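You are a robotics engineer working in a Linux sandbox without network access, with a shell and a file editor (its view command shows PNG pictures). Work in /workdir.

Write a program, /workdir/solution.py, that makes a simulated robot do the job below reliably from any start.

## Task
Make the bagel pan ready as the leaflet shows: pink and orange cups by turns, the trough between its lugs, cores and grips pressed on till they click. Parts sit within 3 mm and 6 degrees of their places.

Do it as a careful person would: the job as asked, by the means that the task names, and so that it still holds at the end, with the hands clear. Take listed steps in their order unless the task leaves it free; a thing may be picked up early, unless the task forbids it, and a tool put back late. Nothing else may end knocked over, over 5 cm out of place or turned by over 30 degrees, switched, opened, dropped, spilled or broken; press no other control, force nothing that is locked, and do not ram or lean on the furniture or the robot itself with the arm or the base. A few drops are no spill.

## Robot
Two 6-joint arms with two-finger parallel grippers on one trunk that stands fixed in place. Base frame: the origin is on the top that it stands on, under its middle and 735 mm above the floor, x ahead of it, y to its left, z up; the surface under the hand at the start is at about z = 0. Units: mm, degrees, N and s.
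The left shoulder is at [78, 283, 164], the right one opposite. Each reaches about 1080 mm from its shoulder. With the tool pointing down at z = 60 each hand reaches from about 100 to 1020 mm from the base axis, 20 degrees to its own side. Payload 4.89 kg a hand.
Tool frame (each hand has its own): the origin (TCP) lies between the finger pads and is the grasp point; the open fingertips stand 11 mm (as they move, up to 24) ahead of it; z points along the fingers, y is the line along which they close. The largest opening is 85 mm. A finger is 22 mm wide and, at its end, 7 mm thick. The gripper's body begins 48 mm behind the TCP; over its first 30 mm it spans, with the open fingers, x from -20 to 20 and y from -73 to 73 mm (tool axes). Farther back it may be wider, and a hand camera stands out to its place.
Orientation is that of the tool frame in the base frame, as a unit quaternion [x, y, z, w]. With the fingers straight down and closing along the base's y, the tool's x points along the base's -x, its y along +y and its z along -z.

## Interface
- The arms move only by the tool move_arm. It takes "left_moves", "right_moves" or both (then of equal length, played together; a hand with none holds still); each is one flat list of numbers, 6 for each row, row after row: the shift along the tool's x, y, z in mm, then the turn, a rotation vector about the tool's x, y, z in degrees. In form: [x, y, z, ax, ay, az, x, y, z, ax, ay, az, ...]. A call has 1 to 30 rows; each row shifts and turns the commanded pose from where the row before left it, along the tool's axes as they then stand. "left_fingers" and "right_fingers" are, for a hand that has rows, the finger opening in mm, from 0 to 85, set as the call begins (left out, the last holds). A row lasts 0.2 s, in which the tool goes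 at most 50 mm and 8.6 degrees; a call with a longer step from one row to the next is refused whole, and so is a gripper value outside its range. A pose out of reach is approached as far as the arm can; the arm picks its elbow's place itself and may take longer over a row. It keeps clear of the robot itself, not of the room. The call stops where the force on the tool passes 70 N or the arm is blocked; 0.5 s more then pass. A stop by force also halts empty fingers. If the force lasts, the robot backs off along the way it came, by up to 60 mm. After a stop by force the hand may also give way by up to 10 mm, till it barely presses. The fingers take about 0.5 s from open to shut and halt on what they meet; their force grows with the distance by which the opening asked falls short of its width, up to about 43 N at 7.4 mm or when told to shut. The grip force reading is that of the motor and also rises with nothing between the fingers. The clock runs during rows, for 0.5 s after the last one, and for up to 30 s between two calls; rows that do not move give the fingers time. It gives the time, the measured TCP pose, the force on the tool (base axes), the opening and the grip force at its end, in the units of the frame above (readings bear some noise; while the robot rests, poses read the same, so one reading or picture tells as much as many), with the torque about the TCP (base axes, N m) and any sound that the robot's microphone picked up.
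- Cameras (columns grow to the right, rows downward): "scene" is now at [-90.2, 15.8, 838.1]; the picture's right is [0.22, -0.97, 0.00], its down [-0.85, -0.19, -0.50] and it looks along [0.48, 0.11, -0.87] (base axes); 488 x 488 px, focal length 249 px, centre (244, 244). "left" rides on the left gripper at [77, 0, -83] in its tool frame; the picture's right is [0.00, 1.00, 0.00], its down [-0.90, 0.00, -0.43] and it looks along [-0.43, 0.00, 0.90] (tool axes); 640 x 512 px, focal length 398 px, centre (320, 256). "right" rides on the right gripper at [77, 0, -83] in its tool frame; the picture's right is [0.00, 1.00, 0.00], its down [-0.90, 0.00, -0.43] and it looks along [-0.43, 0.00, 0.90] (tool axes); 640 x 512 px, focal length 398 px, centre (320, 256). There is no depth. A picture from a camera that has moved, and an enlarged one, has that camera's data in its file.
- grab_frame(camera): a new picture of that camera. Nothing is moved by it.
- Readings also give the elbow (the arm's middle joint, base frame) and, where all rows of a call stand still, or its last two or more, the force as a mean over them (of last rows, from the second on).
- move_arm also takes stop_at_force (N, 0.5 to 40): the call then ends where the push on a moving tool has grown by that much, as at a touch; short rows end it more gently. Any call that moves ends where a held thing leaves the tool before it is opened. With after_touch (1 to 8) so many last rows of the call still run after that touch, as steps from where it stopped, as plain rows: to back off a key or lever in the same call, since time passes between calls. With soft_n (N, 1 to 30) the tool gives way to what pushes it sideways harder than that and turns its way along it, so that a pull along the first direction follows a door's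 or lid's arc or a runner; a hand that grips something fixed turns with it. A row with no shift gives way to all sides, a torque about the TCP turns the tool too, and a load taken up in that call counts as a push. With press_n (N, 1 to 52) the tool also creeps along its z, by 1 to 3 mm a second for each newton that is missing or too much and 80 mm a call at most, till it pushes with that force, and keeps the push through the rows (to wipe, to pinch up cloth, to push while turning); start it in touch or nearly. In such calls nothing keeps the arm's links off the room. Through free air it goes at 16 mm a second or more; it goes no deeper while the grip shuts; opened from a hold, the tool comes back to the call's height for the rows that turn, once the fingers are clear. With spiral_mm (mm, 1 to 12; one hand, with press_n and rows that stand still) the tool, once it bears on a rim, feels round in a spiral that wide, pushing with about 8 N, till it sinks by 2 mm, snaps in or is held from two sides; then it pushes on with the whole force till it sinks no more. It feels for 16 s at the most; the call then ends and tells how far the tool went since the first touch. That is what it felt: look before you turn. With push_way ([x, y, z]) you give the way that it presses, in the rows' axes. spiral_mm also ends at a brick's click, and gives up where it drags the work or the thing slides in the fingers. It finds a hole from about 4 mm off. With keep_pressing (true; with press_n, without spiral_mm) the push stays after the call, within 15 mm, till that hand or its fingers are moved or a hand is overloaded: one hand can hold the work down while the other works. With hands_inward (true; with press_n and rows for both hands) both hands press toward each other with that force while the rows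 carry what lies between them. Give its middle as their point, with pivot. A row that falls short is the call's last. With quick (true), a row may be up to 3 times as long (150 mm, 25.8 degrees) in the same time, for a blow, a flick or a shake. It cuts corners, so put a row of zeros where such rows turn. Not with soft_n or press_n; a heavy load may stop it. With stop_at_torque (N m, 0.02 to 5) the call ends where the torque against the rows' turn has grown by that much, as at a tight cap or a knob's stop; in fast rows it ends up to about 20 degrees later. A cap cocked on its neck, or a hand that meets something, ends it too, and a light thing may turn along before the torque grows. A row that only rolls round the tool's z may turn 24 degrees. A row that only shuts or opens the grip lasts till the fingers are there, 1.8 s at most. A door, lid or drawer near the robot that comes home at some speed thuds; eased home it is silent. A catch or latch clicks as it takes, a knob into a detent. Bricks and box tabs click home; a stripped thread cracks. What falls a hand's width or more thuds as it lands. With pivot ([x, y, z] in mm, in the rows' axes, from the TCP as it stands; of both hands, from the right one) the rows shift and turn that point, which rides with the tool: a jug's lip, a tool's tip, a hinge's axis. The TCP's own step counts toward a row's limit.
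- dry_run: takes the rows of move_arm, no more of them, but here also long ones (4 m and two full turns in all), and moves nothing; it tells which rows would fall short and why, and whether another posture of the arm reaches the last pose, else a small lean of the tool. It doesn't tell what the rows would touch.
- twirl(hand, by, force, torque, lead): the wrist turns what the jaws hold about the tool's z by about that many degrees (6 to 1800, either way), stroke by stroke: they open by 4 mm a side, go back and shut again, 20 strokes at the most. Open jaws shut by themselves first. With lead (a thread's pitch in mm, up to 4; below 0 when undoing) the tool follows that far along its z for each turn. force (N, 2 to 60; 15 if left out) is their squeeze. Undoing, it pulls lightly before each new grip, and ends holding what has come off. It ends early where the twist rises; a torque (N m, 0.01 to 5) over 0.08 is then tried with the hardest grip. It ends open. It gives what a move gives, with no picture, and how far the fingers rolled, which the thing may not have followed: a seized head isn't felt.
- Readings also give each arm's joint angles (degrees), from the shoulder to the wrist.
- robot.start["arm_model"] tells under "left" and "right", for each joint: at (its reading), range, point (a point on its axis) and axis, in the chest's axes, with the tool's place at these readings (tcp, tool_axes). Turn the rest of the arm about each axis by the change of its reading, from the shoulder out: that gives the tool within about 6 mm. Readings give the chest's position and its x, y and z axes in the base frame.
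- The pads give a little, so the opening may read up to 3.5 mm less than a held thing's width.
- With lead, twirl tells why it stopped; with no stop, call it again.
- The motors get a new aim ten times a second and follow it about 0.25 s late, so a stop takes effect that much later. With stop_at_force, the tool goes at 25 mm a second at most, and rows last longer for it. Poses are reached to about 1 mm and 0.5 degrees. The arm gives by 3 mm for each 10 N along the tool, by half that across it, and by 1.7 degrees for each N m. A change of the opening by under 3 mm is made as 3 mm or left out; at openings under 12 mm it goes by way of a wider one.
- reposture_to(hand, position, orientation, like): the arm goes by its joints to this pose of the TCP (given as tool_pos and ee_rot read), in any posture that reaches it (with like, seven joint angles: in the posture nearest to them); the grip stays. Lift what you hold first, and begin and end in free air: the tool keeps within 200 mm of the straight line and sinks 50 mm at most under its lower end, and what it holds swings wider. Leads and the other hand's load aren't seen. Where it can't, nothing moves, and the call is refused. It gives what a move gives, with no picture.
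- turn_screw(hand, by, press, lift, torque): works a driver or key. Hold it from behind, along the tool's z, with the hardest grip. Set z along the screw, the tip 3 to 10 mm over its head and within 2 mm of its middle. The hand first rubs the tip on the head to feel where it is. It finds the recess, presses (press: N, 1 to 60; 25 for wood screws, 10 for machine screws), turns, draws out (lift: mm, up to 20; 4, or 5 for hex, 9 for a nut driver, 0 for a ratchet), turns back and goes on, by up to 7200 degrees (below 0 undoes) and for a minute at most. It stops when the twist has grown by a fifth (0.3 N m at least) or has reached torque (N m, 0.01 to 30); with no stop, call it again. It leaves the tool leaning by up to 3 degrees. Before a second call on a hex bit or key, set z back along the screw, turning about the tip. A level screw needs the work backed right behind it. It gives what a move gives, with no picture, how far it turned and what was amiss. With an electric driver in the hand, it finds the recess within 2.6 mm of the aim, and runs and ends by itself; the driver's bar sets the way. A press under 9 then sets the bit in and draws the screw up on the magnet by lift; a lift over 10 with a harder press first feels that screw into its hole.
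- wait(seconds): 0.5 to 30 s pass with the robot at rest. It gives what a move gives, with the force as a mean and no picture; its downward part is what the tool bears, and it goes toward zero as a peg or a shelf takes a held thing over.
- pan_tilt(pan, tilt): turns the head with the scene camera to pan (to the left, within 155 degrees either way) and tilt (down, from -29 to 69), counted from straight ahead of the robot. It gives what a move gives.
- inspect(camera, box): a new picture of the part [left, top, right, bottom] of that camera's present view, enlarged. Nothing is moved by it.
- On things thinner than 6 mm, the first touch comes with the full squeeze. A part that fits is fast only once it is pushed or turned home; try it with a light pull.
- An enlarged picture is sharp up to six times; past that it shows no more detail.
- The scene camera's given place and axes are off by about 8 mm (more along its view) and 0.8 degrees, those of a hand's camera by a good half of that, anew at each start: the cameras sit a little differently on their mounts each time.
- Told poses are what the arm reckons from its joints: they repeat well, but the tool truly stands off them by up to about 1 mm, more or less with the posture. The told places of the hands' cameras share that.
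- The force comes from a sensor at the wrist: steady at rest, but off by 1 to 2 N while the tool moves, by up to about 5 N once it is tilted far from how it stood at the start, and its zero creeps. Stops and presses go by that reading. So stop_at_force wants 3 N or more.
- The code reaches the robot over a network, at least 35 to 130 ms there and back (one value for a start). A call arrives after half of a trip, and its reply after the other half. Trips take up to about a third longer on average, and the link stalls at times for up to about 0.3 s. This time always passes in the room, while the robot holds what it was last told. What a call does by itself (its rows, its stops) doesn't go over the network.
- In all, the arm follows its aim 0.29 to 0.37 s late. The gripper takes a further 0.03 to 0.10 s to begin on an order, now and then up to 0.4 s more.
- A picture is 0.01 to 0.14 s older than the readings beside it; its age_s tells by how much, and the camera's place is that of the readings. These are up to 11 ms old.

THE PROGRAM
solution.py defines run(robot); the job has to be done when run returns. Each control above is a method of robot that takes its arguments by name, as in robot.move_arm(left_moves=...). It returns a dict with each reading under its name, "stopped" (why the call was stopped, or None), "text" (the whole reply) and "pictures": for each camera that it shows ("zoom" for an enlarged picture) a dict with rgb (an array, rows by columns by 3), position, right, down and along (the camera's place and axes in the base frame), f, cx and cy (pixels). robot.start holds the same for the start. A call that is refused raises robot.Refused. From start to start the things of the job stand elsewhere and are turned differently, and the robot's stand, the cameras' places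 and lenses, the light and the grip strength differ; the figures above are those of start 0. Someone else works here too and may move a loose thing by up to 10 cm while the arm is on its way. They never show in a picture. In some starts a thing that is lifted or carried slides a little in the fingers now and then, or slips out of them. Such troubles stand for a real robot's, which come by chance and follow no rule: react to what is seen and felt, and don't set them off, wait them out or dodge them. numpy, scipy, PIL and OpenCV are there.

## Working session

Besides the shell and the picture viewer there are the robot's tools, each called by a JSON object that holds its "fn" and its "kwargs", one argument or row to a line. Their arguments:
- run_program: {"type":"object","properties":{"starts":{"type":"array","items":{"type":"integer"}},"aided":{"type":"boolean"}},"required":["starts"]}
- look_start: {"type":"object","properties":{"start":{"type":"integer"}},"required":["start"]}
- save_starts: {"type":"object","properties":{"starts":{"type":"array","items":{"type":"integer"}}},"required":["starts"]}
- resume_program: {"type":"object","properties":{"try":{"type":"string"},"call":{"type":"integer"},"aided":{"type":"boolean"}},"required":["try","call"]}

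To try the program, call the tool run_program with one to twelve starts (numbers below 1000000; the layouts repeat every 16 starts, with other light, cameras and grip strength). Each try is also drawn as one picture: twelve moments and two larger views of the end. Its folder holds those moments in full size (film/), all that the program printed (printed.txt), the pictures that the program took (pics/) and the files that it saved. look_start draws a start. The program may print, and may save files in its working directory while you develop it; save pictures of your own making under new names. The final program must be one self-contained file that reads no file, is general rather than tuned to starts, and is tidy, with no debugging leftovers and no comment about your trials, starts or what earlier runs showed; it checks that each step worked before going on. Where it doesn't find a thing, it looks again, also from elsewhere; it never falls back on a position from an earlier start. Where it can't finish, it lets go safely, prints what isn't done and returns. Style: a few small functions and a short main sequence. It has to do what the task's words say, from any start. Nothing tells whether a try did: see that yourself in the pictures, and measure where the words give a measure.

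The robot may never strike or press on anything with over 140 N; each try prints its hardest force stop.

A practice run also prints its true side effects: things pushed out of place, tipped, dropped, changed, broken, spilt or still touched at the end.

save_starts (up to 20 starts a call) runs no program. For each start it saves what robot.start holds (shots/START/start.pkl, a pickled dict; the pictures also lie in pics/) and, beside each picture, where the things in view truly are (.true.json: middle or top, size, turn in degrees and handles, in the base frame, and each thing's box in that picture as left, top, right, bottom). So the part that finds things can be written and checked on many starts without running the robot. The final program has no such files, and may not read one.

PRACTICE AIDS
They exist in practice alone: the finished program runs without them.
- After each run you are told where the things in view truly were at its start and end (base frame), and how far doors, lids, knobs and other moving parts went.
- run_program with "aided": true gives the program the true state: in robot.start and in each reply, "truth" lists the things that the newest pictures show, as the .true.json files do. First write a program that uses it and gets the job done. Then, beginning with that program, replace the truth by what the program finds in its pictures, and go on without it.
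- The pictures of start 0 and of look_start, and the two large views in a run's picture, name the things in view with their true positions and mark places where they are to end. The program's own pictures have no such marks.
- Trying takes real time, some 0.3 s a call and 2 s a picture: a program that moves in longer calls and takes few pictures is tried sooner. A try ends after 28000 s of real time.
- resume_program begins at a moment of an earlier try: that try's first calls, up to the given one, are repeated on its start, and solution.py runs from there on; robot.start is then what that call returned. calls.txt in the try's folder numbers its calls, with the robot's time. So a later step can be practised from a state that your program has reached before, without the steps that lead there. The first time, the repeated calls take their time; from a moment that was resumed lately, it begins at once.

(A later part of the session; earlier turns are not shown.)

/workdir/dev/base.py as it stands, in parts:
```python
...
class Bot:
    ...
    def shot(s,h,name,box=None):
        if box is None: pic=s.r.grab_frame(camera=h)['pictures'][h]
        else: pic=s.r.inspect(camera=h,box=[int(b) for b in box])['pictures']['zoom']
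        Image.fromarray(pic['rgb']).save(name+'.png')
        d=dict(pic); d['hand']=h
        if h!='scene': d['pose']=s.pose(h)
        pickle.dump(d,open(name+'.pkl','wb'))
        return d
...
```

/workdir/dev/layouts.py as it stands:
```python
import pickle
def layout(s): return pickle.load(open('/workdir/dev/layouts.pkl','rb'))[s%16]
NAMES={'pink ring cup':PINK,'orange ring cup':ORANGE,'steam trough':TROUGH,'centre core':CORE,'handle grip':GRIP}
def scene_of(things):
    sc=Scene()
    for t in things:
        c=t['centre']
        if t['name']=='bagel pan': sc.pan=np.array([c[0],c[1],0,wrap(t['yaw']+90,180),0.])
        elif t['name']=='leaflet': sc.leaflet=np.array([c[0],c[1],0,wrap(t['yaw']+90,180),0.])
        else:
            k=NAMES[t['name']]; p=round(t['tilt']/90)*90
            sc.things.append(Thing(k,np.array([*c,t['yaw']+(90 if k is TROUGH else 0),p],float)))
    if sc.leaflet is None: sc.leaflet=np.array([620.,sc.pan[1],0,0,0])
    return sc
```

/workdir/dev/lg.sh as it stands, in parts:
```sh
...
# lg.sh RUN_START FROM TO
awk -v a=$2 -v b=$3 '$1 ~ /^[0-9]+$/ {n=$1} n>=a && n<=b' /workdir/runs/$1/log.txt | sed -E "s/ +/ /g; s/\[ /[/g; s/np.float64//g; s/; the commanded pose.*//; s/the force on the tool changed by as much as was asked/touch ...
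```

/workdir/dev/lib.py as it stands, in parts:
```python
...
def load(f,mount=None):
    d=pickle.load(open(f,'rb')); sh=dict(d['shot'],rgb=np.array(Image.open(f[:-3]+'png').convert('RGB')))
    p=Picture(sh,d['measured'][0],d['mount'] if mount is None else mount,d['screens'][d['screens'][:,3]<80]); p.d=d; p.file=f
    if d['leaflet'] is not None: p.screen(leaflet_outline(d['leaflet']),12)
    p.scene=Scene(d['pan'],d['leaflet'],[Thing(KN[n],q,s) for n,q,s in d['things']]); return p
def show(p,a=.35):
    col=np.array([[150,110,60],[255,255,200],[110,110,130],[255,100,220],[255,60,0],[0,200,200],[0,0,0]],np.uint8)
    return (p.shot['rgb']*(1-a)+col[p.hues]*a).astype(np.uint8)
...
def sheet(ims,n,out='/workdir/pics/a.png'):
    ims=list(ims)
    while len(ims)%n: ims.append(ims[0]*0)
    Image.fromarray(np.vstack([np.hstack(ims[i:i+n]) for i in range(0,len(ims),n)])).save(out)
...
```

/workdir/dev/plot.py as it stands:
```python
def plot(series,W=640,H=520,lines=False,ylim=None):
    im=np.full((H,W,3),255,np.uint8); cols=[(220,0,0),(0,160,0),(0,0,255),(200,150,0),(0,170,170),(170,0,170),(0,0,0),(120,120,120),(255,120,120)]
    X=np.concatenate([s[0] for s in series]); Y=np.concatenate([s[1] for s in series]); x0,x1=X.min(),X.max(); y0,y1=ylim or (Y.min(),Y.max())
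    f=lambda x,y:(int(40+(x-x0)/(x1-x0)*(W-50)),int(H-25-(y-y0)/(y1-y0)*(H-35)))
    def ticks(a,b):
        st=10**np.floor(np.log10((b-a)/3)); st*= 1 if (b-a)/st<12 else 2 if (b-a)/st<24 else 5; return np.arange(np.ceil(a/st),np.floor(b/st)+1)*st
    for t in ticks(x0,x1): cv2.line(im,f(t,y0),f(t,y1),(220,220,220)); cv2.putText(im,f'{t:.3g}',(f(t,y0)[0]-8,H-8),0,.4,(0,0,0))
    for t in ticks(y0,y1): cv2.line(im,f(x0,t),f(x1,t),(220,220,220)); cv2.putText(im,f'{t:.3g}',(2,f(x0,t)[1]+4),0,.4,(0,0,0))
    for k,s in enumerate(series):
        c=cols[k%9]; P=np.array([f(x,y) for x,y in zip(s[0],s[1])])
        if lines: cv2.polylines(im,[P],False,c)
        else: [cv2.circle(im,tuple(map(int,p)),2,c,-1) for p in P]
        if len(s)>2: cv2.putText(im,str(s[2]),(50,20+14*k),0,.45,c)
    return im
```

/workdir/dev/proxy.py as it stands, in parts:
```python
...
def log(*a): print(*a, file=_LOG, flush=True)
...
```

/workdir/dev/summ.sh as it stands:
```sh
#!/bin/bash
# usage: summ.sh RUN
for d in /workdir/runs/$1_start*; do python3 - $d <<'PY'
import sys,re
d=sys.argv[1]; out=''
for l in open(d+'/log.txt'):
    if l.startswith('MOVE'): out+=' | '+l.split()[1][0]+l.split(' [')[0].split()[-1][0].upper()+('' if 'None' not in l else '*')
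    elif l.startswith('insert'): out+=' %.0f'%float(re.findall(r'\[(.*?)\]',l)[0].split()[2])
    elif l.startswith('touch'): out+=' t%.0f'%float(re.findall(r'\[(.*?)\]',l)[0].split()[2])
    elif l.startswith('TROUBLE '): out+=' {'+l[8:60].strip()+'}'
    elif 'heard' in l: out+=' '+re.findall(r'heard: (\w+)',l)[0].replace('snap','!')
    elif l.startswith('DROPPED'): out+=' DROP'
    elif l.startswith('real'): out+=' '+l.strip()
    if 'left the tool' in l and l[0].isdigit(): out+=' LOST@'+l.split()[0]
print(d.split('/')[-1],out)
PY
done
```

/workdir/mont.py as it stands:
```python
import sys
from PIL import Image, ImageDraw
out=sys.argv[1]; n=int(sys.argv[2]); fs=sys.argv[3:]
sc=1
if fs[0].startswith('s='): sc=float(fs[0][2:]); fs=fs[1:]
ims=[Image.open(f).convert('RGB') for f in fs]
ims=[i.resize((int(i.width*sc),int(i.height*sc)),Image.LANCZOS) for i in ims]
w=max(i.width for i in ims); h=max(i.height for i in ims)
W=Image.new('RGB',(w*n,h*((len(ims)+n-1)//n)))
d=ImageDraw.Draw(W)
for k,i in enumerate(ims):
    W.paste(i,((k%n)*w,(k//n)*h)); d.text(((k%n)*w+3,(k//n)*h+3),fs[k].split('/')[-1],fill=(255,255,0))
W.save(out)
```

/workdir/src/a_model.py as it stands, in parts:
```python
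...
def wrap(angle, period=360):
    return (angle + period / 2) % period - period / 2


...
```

```bash
cd /workdir && dev/summ.sh 033 | cut -c1-1500
```

```text
033_start100  | tR 6 6 6 5 8 8 1 | pL 18 | pL 18 | pL 17 | oL 17 | oL 18 | oL 18 | cR ! 0 | cR ! 0 | cR ! 0 | cR ! -0 | cR ! 0 | cR* | cR* | cR* | cR ! -0 | gR ! 0 | gR ! -0 real 773 cpu 29
033_start101  | tR 7 -0 | pL 18 | pL 17 | pL 17 | oL 18 | oL {the fingers did not get hold of the orange cup} | oL 18 | oL 18 | cR ! 0 | cR ! 0 | cR ! -0 | cR ! -1 | cR ! 0 | cR* | cR ! 1 | gR ! -0 | gR ! 0 real 734 cpu 26
033_start102  | tR 0 | pL 17 | pL 18 | pL 17 | oL 17 | oL 18 | oL 18 | cR ! 0 | cR ! 0 | cR ! 0 | cR ! 0 | cL* | cR ! 0 | cR* | cR ! -0 | gR ! -0 | gR ! 0 real 698 cpu 25
033_start103  | tR 0 | pL 18 | pL 18 | pL 18 | oL 18 | oL 18 | oL 17 | cR ! 0 | cR ! 0 | cR ! 0 | cR ! 0 | cR* | cR ! 0 | cR* | cR ! 0 | gR ! -0 | gR* | gR* | gR ! -0 real 768 cpu 30
033_start104  | tR 7 7 0 | pL 18 | pL* | pL 17 | pL 17 | oL {the orange cup is not where it was} | oL 17 | oL 18 | oL 17 | cR 12 15 13 14 16 ! 1 | cR ! 0 | cR ! 1 | cR ! 1 | cR ! 1 | cR* | cR* | cR ! 0 | gR ! 0 | gR* | gR* | gR ! 0 real 1094 cpu 46
033_start105  | tR 6 6 0 | pL 18 | pL 18 | pL 17 | oL 17 | oL 18 | oL 17 | cR ! 0 | cR ! 0 | cR ! 0 | cR ! -3 | cR* | cR ! 2 | cR* | cR ! -2 | gR ! -0 | gR* | gR* | gR ! -0 real 828 cpu 28
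033_start107  | tR 0 | pL 18 | pL 18 | pL 18 | oL 18 | oL 17 | oL 17 | cR {the core is not where it was} | cR ! 0 | cR ! -0 | cR ! -0 | cR* | cR* | cR ! 0 | cR* | cR* | cR ! 0 | cR* | cR* | cR ! 1 | gR ! 0 | gL* | gR ! 0 real 953 cpu 35
033_start108  | tR -0 | pL 18 | pL {the pink cup is not where it was} | pL 17 | pL* | pL 18 | oL 18 | oL 18 | oL 17 | cR ! 0 | cR ! 1 | cR ! 0 | cR ! 0 | cR* | cR* | cR ! 0 | cR* | cR* | cR ! 1 | gR ! 0 | gL ! 1 real 1043 cpu 46
033_start111  | tR 0 | pL 18 | pL 17 | pL 18 | oL 17 | oL 17 | oL 17 | cR ! -0 | cR ! 1 | cR ! 0 | cR ! 1 | cR* | cR ! 1 | cR* | cR ! 0 | gR ! 0 | gR* | gR* | gR ! -0 real 776 cpu 29
033_start96  | tR 0 | pL 17 | pL 17 | pL 17 | oL {the fingers did not get hold of the orange cup} | oL 18 | oL 18 | oL 18 | cL ! 1 | cR ! 1 | cR ! -0 | cR ! 0 | cR ! 0 | cR* | cR ! 0 | gR ! 0 | gR ! 0 real 694 cpu 26
033_start98  | tR 0 | pL 19 | pL 18 | pL 18 | oL 18 | oL 17 | oL 17 | cR ! 0 | cR ! 1 | cR ! 0 | cR ! 1 | cR ! 0 | cR* {the fingers did not get hold of the core} | cR* {the fingers did not get hold of the core} | cR* {the fingers did not get hold of the core} | cR* | cR ! 0 | gR* | gR* | gR ! -0 {no grip is where a hand can take it} {no grip is where a hand can take it} {no grip is where a hand can take it} {no grip is where a hand can take it} {no grip is where a hand can take it} {no grip is where a hand can take it} {no grip is where a hand can take it} {no grip is where a hand can take it} {no grip is where a hand can take it} {no grip is where a hand can take it} {no grip is where a hand can take it} {no grip is where a hand can take it} real 2282 cpu 162
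033_start99  | tR 0 | pL 18 | pL 18 | pL 18 | oL 18 | oL 17 | oL {the orange cup has to be taken another way} | oL* {a place on the table is no longer free} | oL 18 | cR ! -0 | cR ! -4 | cR* | cR ! 0 | cR* | cR ! -1 | cR* | cR* | cR* {the core is not where it was} | cR* {the core is not where it was} | cR* {the core is not where it was} | cR* {the core is not where it was} | cR* {the core is not where it was} | cR* {the core is not where it was} | cR* {the core is not where it was} | cR* {the core is not where it was} | cR* {the core is not where it was} | cR* {the core is not where it was} | cR* {the core is not where it was} | cR* {the core is not where it was} real 866 cpu 47
```

```bash
cd /workdir && f() { sed -E "s/ +/ /g; s/\[ /[/g; s/np.float64//g; s/; the commanded pose.*//" | cut -c1-${1:-200}; }; n=$(grep -n "no grip is" runs/033_start98/log.txt | head -1 | cut -d: -f1); sed -n "$((n-30)),$((n+22))p" runs/033_start98/log.txt | grep -v " t[0-9]" | f 190; grep THINGS runs/033_start98/log.txt | f 900; echo; grep -E "^MOVE core|TROUBLE|look .* core" runs/033_start99/log.txt | tail -48 | head -24 | f
```

```text
797 look right [522.2 -315.56 229.57 -120.01 25.07] handle grip [536.0, -299.0, 13.0] yaw -91.0 tilt 0 rel [-73.24 2.92 205.06]
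800 look right [305.75 -520.09 229.6 -0.03 25.02] handle grip [536.0, -299.0, 13.0] yaw -91.0 tilt 0 rel [-299.85 221.84 98.97]
803 look right [72.99 -90.53 229.69 15.08 24.94] centre core [162.0, -47.0, 26.0] yaw -124.0 tilt 0 rel [-174.32 18.47 144.29]
806 look right [455.72 -130.12 229.51 0.06 25.09] centre core [334.0, -11.0, 26.0] yaw -111.0 tilt 0 rel [22.66 119.25 236.16]
809 look right [521.96 -454.53 229.6 120.02 25.04] handle grip [536.0, -299.0, 13.0] yaw -91.0 tilt 0 rel [-207.55 -90.18 142.28]
812 look right [120.09 15.84 229.69 90.01 25.07] centre core [137.0, 70.0, 26.0] yaw 113.0 tilt 0 rel [-135.71 -16.43 161.69]
817 look left [483.57 346.49 229.33 -44.98 25.04] centre core [309.0, 106.0, 26.0] yaw -93.0 tilt 0 rel [-127.96 -293.6 164.17]
820 look left [106.15 115.32 202.04 -59.95 40.06] centre core [137.0, 70.0, 26.0] yaw 113.0 tilt 0 rel [-155.54 4.66 98.81]
823 look left [292.99 269.56 229.51 15.03 24.95] centre core [309.0, 106.0, 26.0] yaw -93.0 tilt 0 rel [-61.23 -161.78 196.18]
826 look left [569.99 259.6 241.29 44.96 10.07] handle grip [379.0, 59.0, 35.0] yaw -168.0 tilt 0 rel [236.21 -6.42 252.26]
829 look left [296.48 405.17 201.98 -59.99 40. ] centre core [309.0, 106.0, 26.0] yaw -93.0 tilt 0 rel [-316.02 -138.9 -35.44]
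832 look left [93.37 16.36 202.01 -45.03 40.01] centre core [137.0, 70.0, 26.0] yaw 113.0 tilt 0 rel [-108.18 68.93 138.87]
835 look left [455.72 130.15 229.72 0.01 24.99] handle grip [379.0, 59.0, 35.0] yaw -168.0 tilt 0 rel [-12.77 -71.09 209.52]
838 look left [559.88 387.61 202.13 -90.03 40.03] handle grip [379.0, 59.0, 35.0] yaw -168.0 tilt 0 rel [-359.44 -180.14 -84.27]
841 look left [119.91 -15.72 229.33 -90.02 25.07] centre core [162.0, -47.0, 26.0] yaw -124.0 tilt 0 rel [-114.79 41.49 170.39]
TROUBLE no grip is where a hand can take it
844 look left [305.12 28.76 179.85 0.01 25.05] centre core [334.0, -11.0, 26.0] yaw -111.0 tilt 0 rel [-91.4 -38.92 127.03]
refind [235.35 28.69 0. -78.35 0. ] True
seated trough [0.06 0.16 0. -0.32 0. ] 0.95 0.0
849 look right [409.21 -160.23 229.51 60. 25.05] centre core [334.0, -11.0, 26.0] yaw -111.0 tilt 0 rel [-169.1 139.32 145.72]
852 look right [403.79 -169.93 140.26 59.95 25.01] centre core [334.0, -11.0, 26.0] yaw -111.0 tilt 0 rel [-141.27 140.45 60.21]
855 look right [467.8 -334.53 229.45 59.95 25. ] handle grip [536.0, -299.0, 13.0] yaw -91.0 tilt 0 rel [-150.43 -41.55 168.43]
858 look right [-25.59 -192.53 229.45 149.95 25.07] centre core [162.0, -47.0, 26.0] yaw -124.0 tilt 0 rel [-6.52 -220.54 222.07]
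861 look right [257.89 -184.41 229.39 60.02 25. ] centre core [248.0, -29.0, 26.0] yaw -83.0 tilt 0 rel [-203.38 85.52 129.58]
864 look right [506.31 -196.22 229.42 135.02 25. ] handle grip [536.0, -299.0, 13.0] yaw -91.0 tilt 0 rel [-5.94 51.82 235.84]
867 look right [268.01 -454.32 229.27 60.07 24.95] handle grip [536.0, -299.0, 13.0] yaw -91.0 tilt 0 rel [-333.32 -155.23 83.46]
868 dry right hand would fall short: row 4, 5, 6 (row 4: the arm would meet the robot's body; short by 32.0 mm and 8.0 degrees; another posture of the arm reaches the last pose)
869 dry right hand would fall short: row 4, 5, 6, 7, 8, 9, 10, 11 (row 4: the arm would meet the robot's body; short by 25.0 mm and 6.0 degrees; another posture of the arm reaches the last p
THINGS [('pink cup', array([358.59, 345.29, 12. , -3.58, 0. ])), ('pink cup', array([436.9 , 223.59, 12. , -1.05, 0. ])), ('orange cup', array([328.27, 239.4 , 12. , 2.62, 0. ])), ('orange cup', array([525.92, 276.85, 12. , 1.34, 0. ])), ('pink cup', array([180.35, 229.09, 12. , -5.97, 0. ])), ('orange cup', array([240.91, 366.32, 12. , -0.59, 0. ])), ('core', array([117.41, -161.29, 17. , -1.84, 0. ])), ('core', array([286.54, -153.26, 17. , -8.53, 0. ])), ('core', array([243.02, -201.05, 17. , -0.64, 0. ])), ('core', array([201.14, -223.35, 17. , -1.06, 0. ])), ('trough', array([378.4 , -269.85, 12. , -0.36, 0. ])), ('grip', array([439.65, -209.17, 9. , -19.17, 90. ])), ('core', array([111.42, -307.13, 9.5 , 31.36, 90. ])), ('core', array([258.95, -237.31, 17. , -4.47, 0. ]))]

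MOVE core right [319.81 -275.3 9.5 -45.25 90. ] [325.49 -281.03 29.4 134.75 -30. ] -> [320. -275. 17. 105. 0.] [325.15 -294.23 25.07 -75. 60. ] None 94
392 look right [325.52 -280.99 83.55 134.78 -30.06] centre core [321.0, -275.0, 9.0] yaw 45.0 tilt 90 rel [31.27 -1.08 68.46]
TROUBLE the core is not where it was
395 look right [308.09 2.9 180.15 -0.03 25.02] centre core [299.0, 5.0, 26.0] yaw -119.0 tilt 0 rel [-56.94 2.25 144.15]
MOVE core right [319.98 -275.44 9.5 -45.71 90. ] [325.61 -281.22 29.4 134.29 -30. ] -> [320. -275. 17. 105. 0.] [325.15 -294.23 25.07 -75. 60. ] None 154
402 look right [325.55 -281.27 83.25 134.24 -29.97] centre core [321.0, -275.0, 9.0] yaw 45.0 tilt 90 rel [30.21 -1.05 67.88]
TROUBLE the core is not where it was
405 look right [307.81 2.7 179.91 0.06 25.09] centre core [299.0, 5.0, 26.0] yaw -119.0 tilt 0 rel [-57.8 3.26 142.89]
MOVE core right [319.65 -275.09 9.5 -45.33 90. ] [325.33 -280.82 29.4 134.67 -30. ] -> [320. -275. 17. 105. 0.] [325.15 -294.23 25.07 -75. 60. ] None 214
412 look right [325.23 -280.94 83.34 134.7 -29.98] centre core [321.0, -275.0, 9.0] yaw 45.0 tilt 90 rel [30.76 -1.75 67.9 ]
TROUBLE the core is not where it was
415 look right [307.99 2.8 179.88 0.06 24.91] centre core [299.0, 5.0, 26.0] yaw -119.0 tilt 0 rel [-56.12 3.16 143.46]
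418 look right [299.95 -348.08 229.54 -105.06 24.98] centre core [321.0, -275.0, 9.0] yaw 45.0 tilt 90 rel [-24.27 1.92 232. ]
MOVE core right [320.18 -275.1 9.5 -45.51 90. ] [325.83 -280.85 29.4 134.49 -30. ] -> [320. -275. 17. 105. 0.] [325.15 -294.23 25.07 -75. 60. ] None 274
423 look right [325.7 -280.81 83.37 134.45 -30.04] centre core [321.0, -275.0, 9.0] yaw 45.0 tilt 90 rel [31.12 -0.98 67.85]
TROUBLE the core is not where it was
426 look right [307.86 2.74 179.97 0.05 25.02] centre core [299.0, 5.0, 26.0] yaw -119.0 tilt 0 rel [-57.42 2.66 143.26]
429 look right [357.8 -340.57 229.27 -59.98 25.01] centre core [321.0, -275.0, 9.0] yaw 45.0 tilt 90 rel [-25.22 2.5 230.7 ]
MOVE core right [320.03 -275.18 9.5 -45.54 90. ] [325.68 -280.94 29.4 134.46 -30. ] -> [320. -275. 17. 105. 0.] [325.15 -294.23 25.07 -75. 60. ] None 334
433 look right [325.66 -280.87 83.34 134.46 -30.01] centre core [321.0, -275.0, 9.0] yaw 45.0 tilt 90 rel [30.81 -0.75 67.89]
TROUBLE the core is not where it was
436 look right [308.01 2.9 180.03 -0.07 24.95] centre core [299.0, 5.0, 26.0] yaw -119.0 tilt 0 rel [-56.6 1.7 143.83]
439 look right [373.65 -328.61 229.45 -45.01 25.03] centre core [321.0, -275.0, 9.0] yaw 45.0 tilt 90 rel [-25.42 0.45 231.38]
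MOVE core right [320.08 -275.3 9.5 -45.42 90. ] [325.75 -281.04 29.4 134.58 -30. ] -> [320. -275. 17. 105. 0.] [325.15 -294.23 25.07 -75. 60. ] None 394
```

```bash
cd /workdir && cat > dev/t17.py <<'EOF'
exec(open('dev/lib.py').read())
ims=[]
for f in sys.argv[1:]:
    p=load(f); ims+=[p.shot['rgb'],show(p,.6)]
sheet([cv2.resize(i,None,fx=.75,fy=.75,interpolation=cv2.INTER_AREA) for i in ims],4)
EOF
python3 dev/t17.py runs/033_start98/p797.pkl runs/033_start98/p864.pkl runs/033_start99/p392.pkl runs/033_start99/p418.pkl; cat dev/t11.py
```

```text
exec(open('/workdir/dev/lib.py').read())
ims=[]
for f in sys.argv[2:]:
    p=load(f); kind=KN[sys.argv[1]]; sc=p.scene
    print(f,[t.pose for t in sc.loose(kind)])
    ev=evidence_of(p,sc,kind); im=p.shot['rgb'].copy()
    for blob,usual in patches(p,kind,ev):
        known=[t.pose for t in sc.loose(kind) if (blob & p.silhouette(placed(kind.outline,t.pose))).any()]
        for q in known: print('   known',*refine(p,kind,q))
        for q in guesses(p,sc,kind,ev*(blob|(ev<0)),blob): print('   guess',*refine(p,kind,q,0.8), 'scale',round(p.scale(q),2))
        pose,ql=best_fit(p,sc,kind,ev,blob); draw(im,p,placed(kind.outline,pose))
        print('  best',pose,ql,blob.sum()/usual)
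    ims.append(im)
sheet(ims,2)
```

View /workdir/pics/a.png

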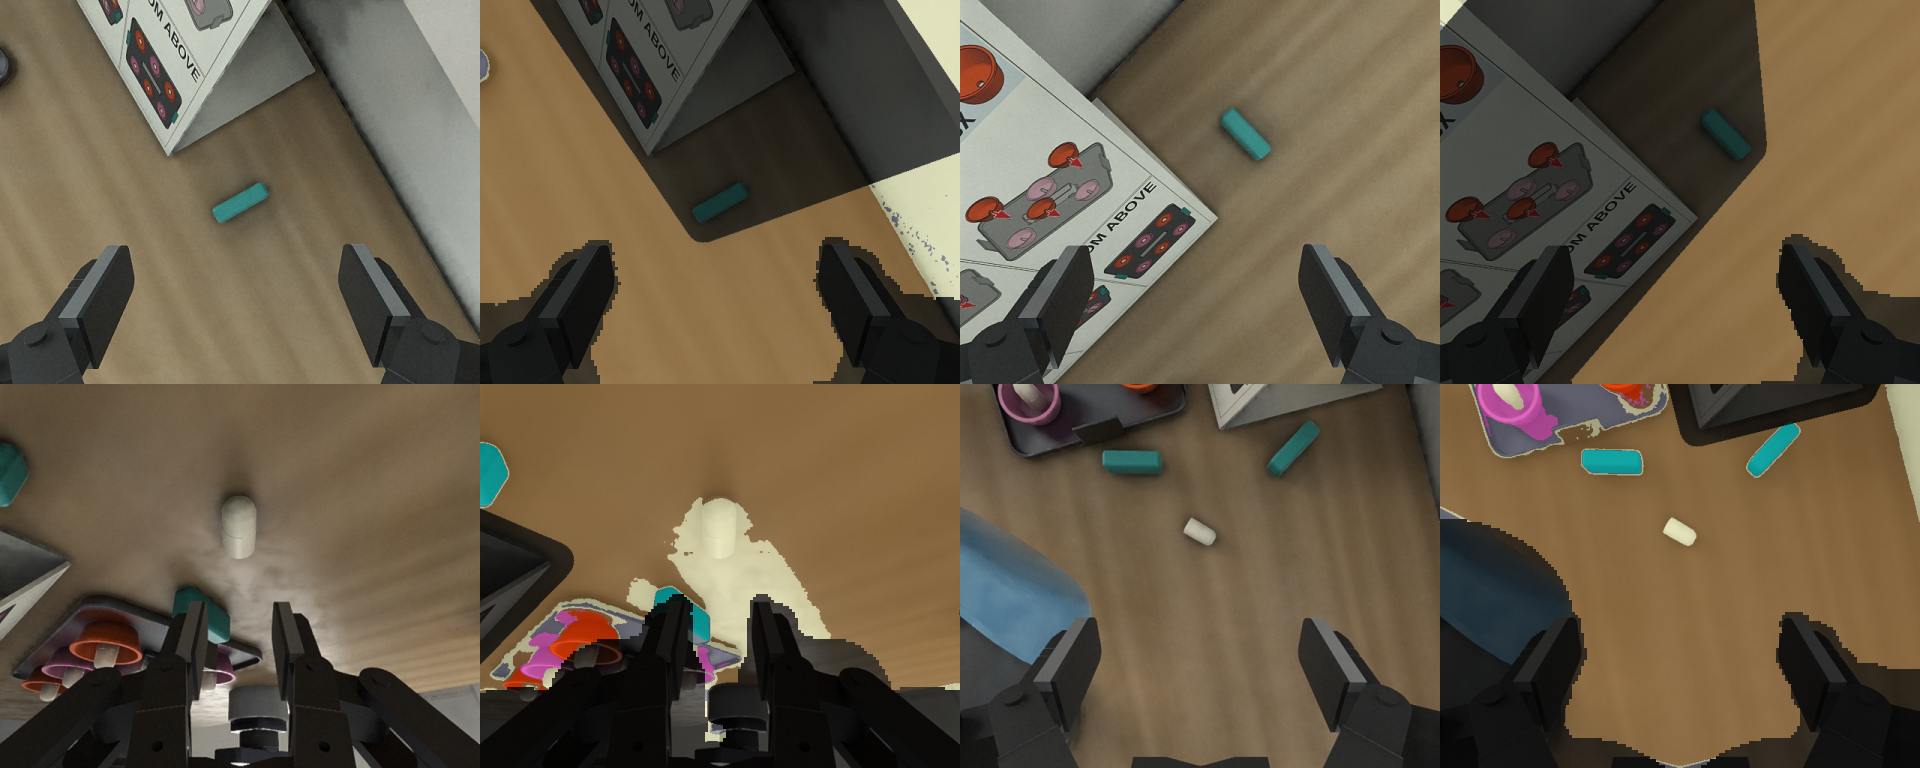

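```bash
cd /workdir && cat > dev/t18.py <<'EOF'
exec(open('dev/lib.py').read())
out=[]
for d in sorted(sum([glob.glob(f'runs/{r}_start*') for r in sys.argv[1:]],[])):
    fs=sorted(glob.glob(d+'/p[0-9]*.pkl'),key=lambda f:int(f.split('/p')[-1][:-4]))
    ks=[pickle.load(open(f,'rb')) for f in fs[:14]]
    tr=[t for k in ks for t in k['truth'] if t['name']=='leaflet'][0]
    e=ks[-1]['leaflet']; out.append(f"{d.split('start')[1]}:({e[0]-tr['centre'][0]:.0f},{e[1]-tr['centre'][1]:.0f},{wrap(e[3]-tr['yaw']-90,180):.0f})")
print(' '.join(out))
EOF
python3 dev/t18.py 026 028 031 033; ls runs/033_start98/p0[012]*.png; python3 dev/t11.py core runs/033_start99/p392.pkl; python3 mont.py pics/a.png 2 $(ls runs/033_start98/p0[012]*.png | head -4)
```

```text
runs/033_start98/p007.png
runs/033_start98/p010.png
runs/033_start98/p015.png
runs/033_start98/p018.png
runs/033_start98/p021.png
runs/033_start98/p024.png
runs/033_start98/p027.png
runs/033_start99/p392.pkl [array([ -3.47, -80.34,   9.5 ,  78.48,  90.  ]), array([ 319.81, -275.3 ,    9.5 ,  -45.25,   90.  ])]
   guess [ 305.9  -174.83   17.      0.04    0.  ] 0.0 scale 1.74
   guess [ 306.86 -179.34    9.5     7.11   90.  ] 0.0 scale 1.72
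   guess [ 302.86 -180.2     9.5   185.03   90.  ] 0.0 scale 1.72
  best [ 305.9  -174.83   17.      0.04    0.  ] 0.0 1.007444671671106
   guess [ 283.24 -115.47   17.      0.      0.  ] 0.0 scale 1.45
   guess [ 278.14 -126.74    9.5   -10.     90.  ] 0.0 scale 1.44
   guess [ 278.14 -126.74    9.5   170.     90.  ] 0.0 scale 1.44
  best [ 283.24 -115.47   17.      0.      0.  ] 0.0 0.5737872279792763
   guess [341.29 -68.7   21.     0.     0.  ] 0.0 scale 1.5
   guess [337.85 -38.01  13.5   80.    90.  ] 0.0 scale 1.37
   guess [337.85 -38.01  13.5  260.    90.  ] 0.0 scale 1.37
  best [341.29 -68.7   21.     0.     0.  ] 0.0 1.156769602919284Traceback (most recent call last):
  File "/workdir/dev/t18.py", line 6, in <module>
    tr=[t for k in ks for t in k['truth'] if t['name']=='leaflet'][0]
       ~~~~~~~~~~~~~~~~~~~~~~~~~~~~~~~~~~~~~~~~~~~~~~~~~~~~~~~~~~~^^^
IndexError: list index out of range
```

View /workdir/pics/a.png

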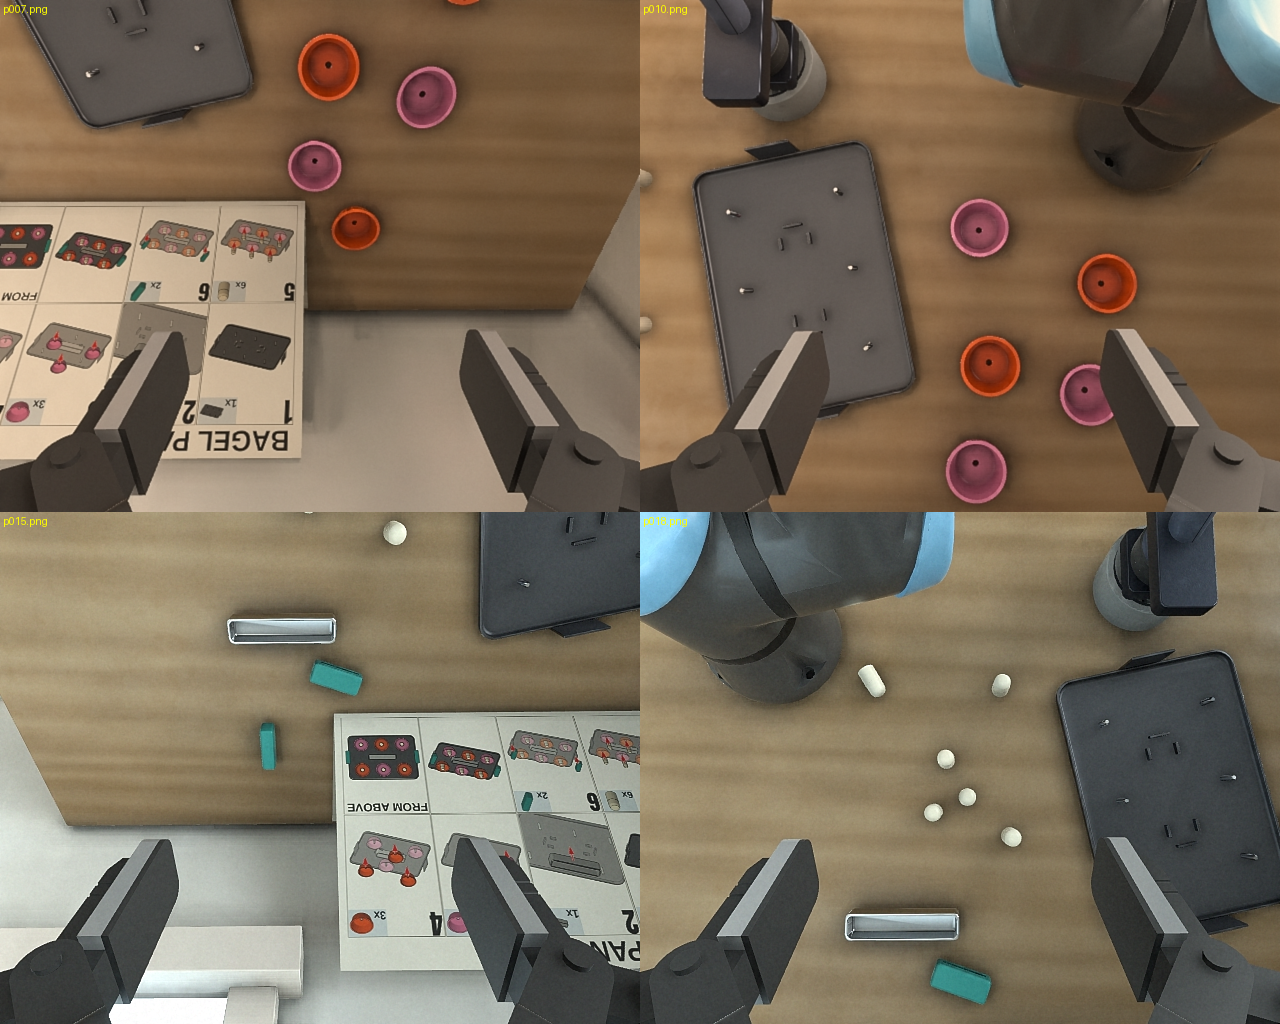

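```bash
cd /workdir && sed -i "s/for f in fs\[:14\]\]/for f in fs]/; s/    tr=\[t for k in ks for t in k\['truth'\] if t\['name'\]=='leaflet'\]\[0\]/    tr=([t for k in ks for t in k['truth'] if t['name']=='leaflet'] or [dict(centre=[np.nan]*3,yaw=0)])[0]/" dev/t18.py && python3 dev/t18.py 026 028 031 033; python3 dev/t17.py runs/033_start98/p007.pkl runs/033_start98/p015.pkl
```

```text
32:(-1,9,1) 33:(-6,-4,0) 34:(4,-8,-1) 35:(-3,-1,0) 38:(6,-1,0) 39:(nan,nan,-90) 41:(1,-3,-1) 47:(nan,nan,86) 53:(-2,-3,0) 59:(6,-3,-1) 66:(-1,-30,0) 67:(6,4,-2) 68:(nan,nan,-90) 69:(1,-1,-1) 72:(nan,nan,-90) 74:(0,1,-1) 75:(1,4,-0) 76:(1,5,1) 77:(-0,-7,-0) 78:(-3,7,1) 80:(1,0,1) 81:(-3,0,-0) 82:(7,-1,-0) 83:(1,1,-0) 84:(nan,nan,-89) 86:(nan,nan,90) 87:(nan,nan,90) 88:(10,4,-1) 89:(3,-0,-1) 91:(3,11,2) 92:(4,3,-0) 95:(6,1,0) 100:(nan,nan,89) 101:(-0,1,2) 102:(0,6,0) 103:(4,0,-1) 104:(-3,3,-1) 105:(1,-0,-0) 107:(1,-3,-1) 108:(-5,5,0) 111:(2,-8,-0) 96:(-1,-2,0) 98:(0,-97,4) 99:(1,1,-1)
```

View /workdir/pics/a.png

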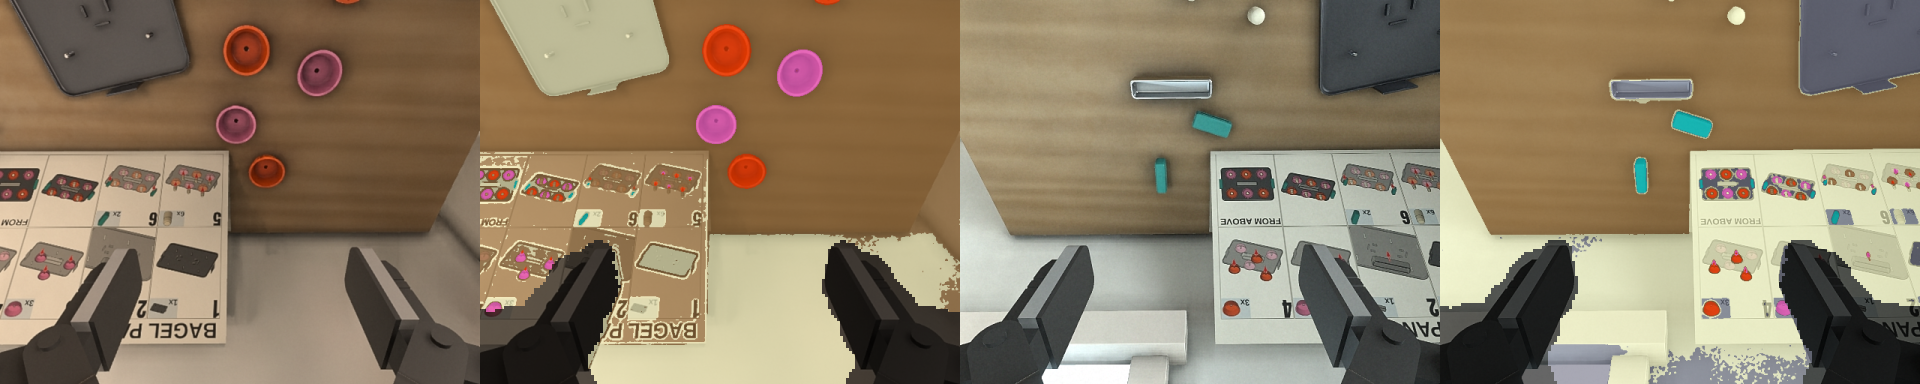

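```bash
cd /workdir && cat > dev/t19.py <<'EOF'
exec(open('dev/lib.py').read())
rows=[]
for d in sorted(sum([glob.glob(f'runs/{r}_start*') for r in sys.argv[1:]],[])):
    fs=sorted(glob.glob(d+'/p[0-9]*.png'),key=lambda f:int(f.split('/p')[-1][:-4]))
    for f in (fs[0],fs[2]):
        rgb=np.array(Image.open(f).convert('RGB')).astype(np.float32)
        s=np.log(cv2.GaussianBlur(rgb,(0,0),1.0)+4); c=s[...,::2]-s[...,1:2]
        left=f==fs[0]
        w=np.median((c[20:160,480:630] if left else c[20:160,10:160]).reshape(-1,2),0)
        wall=np.median(c[380:500,300:400].reshape(-1,2),0) if left else np.median(c[360:400,240:320].reshape(-1,2),0)
        rows.append([int(d.split('start')[1]),left,*w,*wall])
rows=np.array(rows); np.save('dev/wood.npy',rows)
print(np.percentile(rows[:,2:],[0,2,10,50,90,98,100],axis=0))
print(rows[np.argsort(rows[:,2])][[0,1,2,-4,-3,-2,-1]]); print(rows[np.argsort(rows[:,3])][[0,1,2,-4,-3,-2,-1]])
EOF
python3 dev/t19.py 026 028 031 033; ls shots | wc -l
```

```text
[[ 0.06 -0.38 -0.1  -0.14]
 [ 0.07 -0.33 -0.08 -0.14]
 [ 0.09 -0.29 -0.04 -0.1 ]
 [ 0.15 -0.25  0.   -0.05]
 [ 0.18 -0.21  0.05 -0.01]
 [ 0.21 -0.18  0.09  0.02]
 [ 0.27 -0.17  0.1   0.03]]
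[[89.    1.    0.06 -0.17 -0.1   0.01]
 [80.    0.    0.06 -0.2  -0.08  0.  ]
 [74.    1.    0.07 -0.23 -0.09 -0.02]
 [53.    0.    0.2  -0.28  0.1  -0.14]
 [59.    1.    0.21 -0.3   0.05 -0.06]
 [75.    1.    0.22 -0.33  0.05 -0.09]
 [98.    1.    0.27 -0.38  0.1  -0.14]]
[[ 98.     1.     0.27  -0.38   0.1   -0.14]
 [ 75.     1.     0.22  -0.33   0.05  -0.09]
 [ 88.     1.     0.16  -0.33  -0.    -0.1 ]
 [ 84.     0.     0.08  -0.19  -0.04  -0.02]
 [108.     0.     0.08  -0.18  -0.05   0.02]
 [ 47.     0.     0.13  -0.17  -0.01   0.01]
 [ 89.     1.     0.06  -0.17  -0.1    0.01]]
16
```

```bash
cd /workdir && f() { sed -E "s/ +/ /g; s/\[ /[/g; s/np.float64//g; s/; the commanded pose.*//; s/the force on the tool changed by as much as was asked/touch/; s/\((left|right) hand\)//; s/'(left|right)_fingers'/f/; s/'stop_at_force'/stop/" | cut -c1-${1:-200}; }; n=$(grep -n "did not get hold" runs/033_start98/log.txt | head -1 | cut -d: -f1); sed -n "$((n-12)),$((n+60))p" runs/033_start98/log.txt | grep -E "MOVE|look.*core|stop_at|TROUBLE|'right_fingers': 0.0" | f 170; echo; grep -m1 -A32 "^MOVE trough" runs/033_start100/log.txt | grep -E "MOVE|look|insert" | f; grep -m1 "^refind" runs/033_start100/log.txt;  grep -m1 -A45 "^MOVE core" runs/033_start104/log.txt | grep -E "MOVE|look|insert" | f
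```

```text
332 look right [164.6 -46.53 94.31 25.97 9.89] centre core [162.0, -47.0, 26.0] yaw -124.0 tilt 0 rel [-9.59 1.2 67.36]
MOVE core right [111.42 -307.13 9.5 31.36 90. ] [123.04 -300.05 24.6 31.36 60. ] -> [170. -200. 17. -45. 0.] [159.33 -189.33 30.61 -45. -30. ] None 54
336 look right [122.82 -300.09 78.96 31.27 59.97] centre core [112.0, -306.0, 10.0] yaw 31.0 tilt 90 rel [-54.46 0.39 45.23]
338 t469.4 right n12 {stop: 7} [123.4, -300.0, 77.6] F [-1.2, -1.5, 1.1] w 30.4 0.1 right hand out of reach, approached as far as the arm can: row 1 (row 1: the arm would
342 look right [123.46 -300.06 78.57 31.17 59.93] centre core [112.0, -306.0, 10.0] yaw 31.0 tilt 90 rel [-53.06 0.76 45.21]
TROUBLE the fingers did not get hold of the core
345 look right [305.77 28.71 179.4 0.01 25.02] centre core [334.0, -11.0, 26.0] yaw -111.0 tilt 0 rel [-90.25 -39.53 125.98]
MOVE core right [112.61 -307.09 9.5 31.25 90. ] [124.25 -300.03 24.6 31.25 60. ] -> [170. -200. 17. -45. 0.] [159.33 -189.33 30.61 -45. -30. ] None 110
349 look right [124.26 -300.02 78.72 31.26 60.05] centre core [112.0, -306.0, 10.0] yaw 31.0 tilt 90 rel [-53.08 1.07 46.15]
351 t483.5 right n12 {stop: 7} [124.6, -299.9, 76.8] F [-0.8, -0.5, 0.6] w 29.9 0.0 right hand out of reach, approached as far as the arm can: row 1 (row 1: the arm would
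355 look right [124.6 -299.9 78.63 31.34 60.19] centre core [112.0, -306.0, 10.0] yaw 31.0 tilt 90 rel [-52.69 1.27 46.24]
TROUBLE the fingers did not get hold of the core
358 look right [304.88 29. 179.7 0.08 25.02] centre core [334.0, -11.0, 26.0] yaw -111.0 tilt 0 rel [-91.7 -39.58 126.37]
364 look right [-25.8 -267.8 229.36 209.98 25.07] centre core [112.0, -306.0, 10.0] yaw 31.0 tilt 90 rel [-2.15 102.51 240.97]
367 look right [182.02 -184.29 229.57 120.06 25.05] centre core [162.0, -47.0, 26.0] yaw -124.0 tilt 0 rel [-202.61 -52.54 129.67]
373 look right [229.88 -444.31 229.33 89.98 24.9 ] centre core [112.0, -306.0, 10.0] yaw 31.0 tilt 90 rel [-216.88 117.86 141.23]
376 look right [-65.65 -147.89 229.42 209.94 25.07] centre core [162.0, -47.0, 26.0] yaw -124.0 tilt 0 rel [137.73 25.58 289.49]
379 look right [342.08 -64.41 229.39 120.05 25.01] centre core [334.0, -11.0, 26.0] yaw -111.0 tilt 0 rel [-131.33 -19.86 162.82]
385 look right [119.82 -135.72 229.54 -89.96 25.03] centre core [162.0, -47.0, 26.0] yaw -124.0 tilt 0 rel [-6.02 42.41 222.08]
390 look left [376.52 346.46 229.6 -134.94 25.08] centre core [309.0, 106.0, 26.0] yaw -93.0 tilt 0 rel [-284.32 121.43 91.17]
396 look left [213.31 261.82 241.2 119.93 10.03] centre core [223.0, 88.0, 26.0] yaw -110.0 tilt 0 rel [115.25 78.82 238.72]
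399 look left [553.28 261.88 241.08 119.93 9.98] centre core [309.0, 106.0, 26.0] yaw -93.0 tilt 0 rel [-23.43 288.95 214.81]
402 look left [296.12 404.87 202.1 -59.92 39.97] centre core [309.0, 106.0, 26.0] yaw -93.0 tilt 0 rel [-315.95 -137.94 -33.71]
408 look left [342.26 195.44 229.51 120.04 24.98] centre core [309.0, 106.0, 26.0] yaw -93.0 tilt 0 rel [-31.16 73.64 209.99]
412 look left [493.61 405.32 202.22 -119.97 40.06] centre core [309.0, 106.0, 26.0] yaw -93.0 tilt 0 rel [-382.41 -10.16 -92.1 ]

MOVE trough right [416.3 -224.59 12. -6.13 0. ] [416.3 -224.59 33.63 -96.13 0. ] -> [322.14 63.11 16. 10.47 0. ] [322.14 63.11 37.63 -79.53 0. ] (0, 0, 4.0, 0) 12
50 look right [416.48 -224.62 87.62 -96.14 -0.07] steam trough [416.0, -225.0, 12.0] yaw -96.0 tilt 0 rel [-0.08 -0.99 75.6 ]
58 look right [322.24 62.28 87.95 -79.55 -0.02] steam trough [322.0, 63.0, 66.0] yaw -80.0 tilt 0 rel [0.73 0.06 21.6 ]
insert trough (0, 0) [0.2 -0.06 6.5 -0.14 -0.07] False
insert trough (0, 1.3) [-0.2 0.94 5.6 -0.14 -0.07] False
insert trough (0, -1.3) [0.3 -0.96 5.6 0.35 0.13] False
70 look right [321.67 62.17 87.98 -79.51 0. ] steam trough [322.0, 62.0, 66.0] yaw -80.0 tilt 1 rel [-0.27 0.42 21.7 ]
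insert trough (0, 0) [0.37 0.53 5.4 -0.16 -0.07] False
insert trough (1.2, 0) [1.57 -0.17 7.7 0.32 0.06] False
refind [321.33  64.36   0.    10.47   0.  ] True
MOVE core right [345.12 -271.09 17. 7.94 0. ] [345.12 -271.09 40.14 0. 0. ] -> [402.04 99.24 25.3 15. 0. ] [402.04 99.24 48.44 7.06 0. ] (60, 88, 8.3, 0) 16
339 look right [345.05 -271.24 94.31 -0.03 0.03] centre core [345.0, -271.0, 17.0] yaw -80.0 tilt 0 rel [-0.25 0.91 77.7 ]
347 look right [401.89 99.14 94.81 7.04 -0.03] centre core [402.0, 99.0, 71.0] yaw -73.0 tilt 0 rel [-0.36 0.05 24.3 ]
insert core (0, 0) [-0.62 -0.74 12.2 -0.07 0.01] False
insert core (0, 1.3) [-0.62 1.16 15.3 -0.07 -0.14] False
insert core (0, -1.3) [0.08 -1.14 13.4 -0.07 0.12] False
359 look right [402.07 99.2 94.66 7.18 -0.01] centre core [403.0, 99.0, 71.0] yaw -72.0 tilt 0 rel [-0.77 -0.35 23.8 ]
insert core (0, 0) [0.48 -0.14 13.8 0.05 0.12] False
insert core (1.2, 0) [1.18 0.76 15.6 0.05 0.12] False
insert core (-1.2, 0) [-0.82 -0.64 0.6 0.16 -0. ] True
372 look right [401.14 98.54 94.72 7.22 0. ] centre core [401.0, 99.0, 26.0] yaw -73.0 tilt 0 rel [-0.08 0.6 68.8 ]
MOVE core right [188.59 -146.34 17. -1.65 0. ] [188.59 -146.34 40.14 -0. 0. ] -> [400.58 10.99 25.3 0. 0. ] [400.58 10.99 48.44 1.65 0. ] (60, 0, 8.3, 0) 15
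376 look right [187.3 -145.3 92.1 -0.34 -0.23] centre core [188.0, -147.0, 17.0] yaw -85.0 tilt 0 rel [-0.41 -1.85 75.1 ]
```

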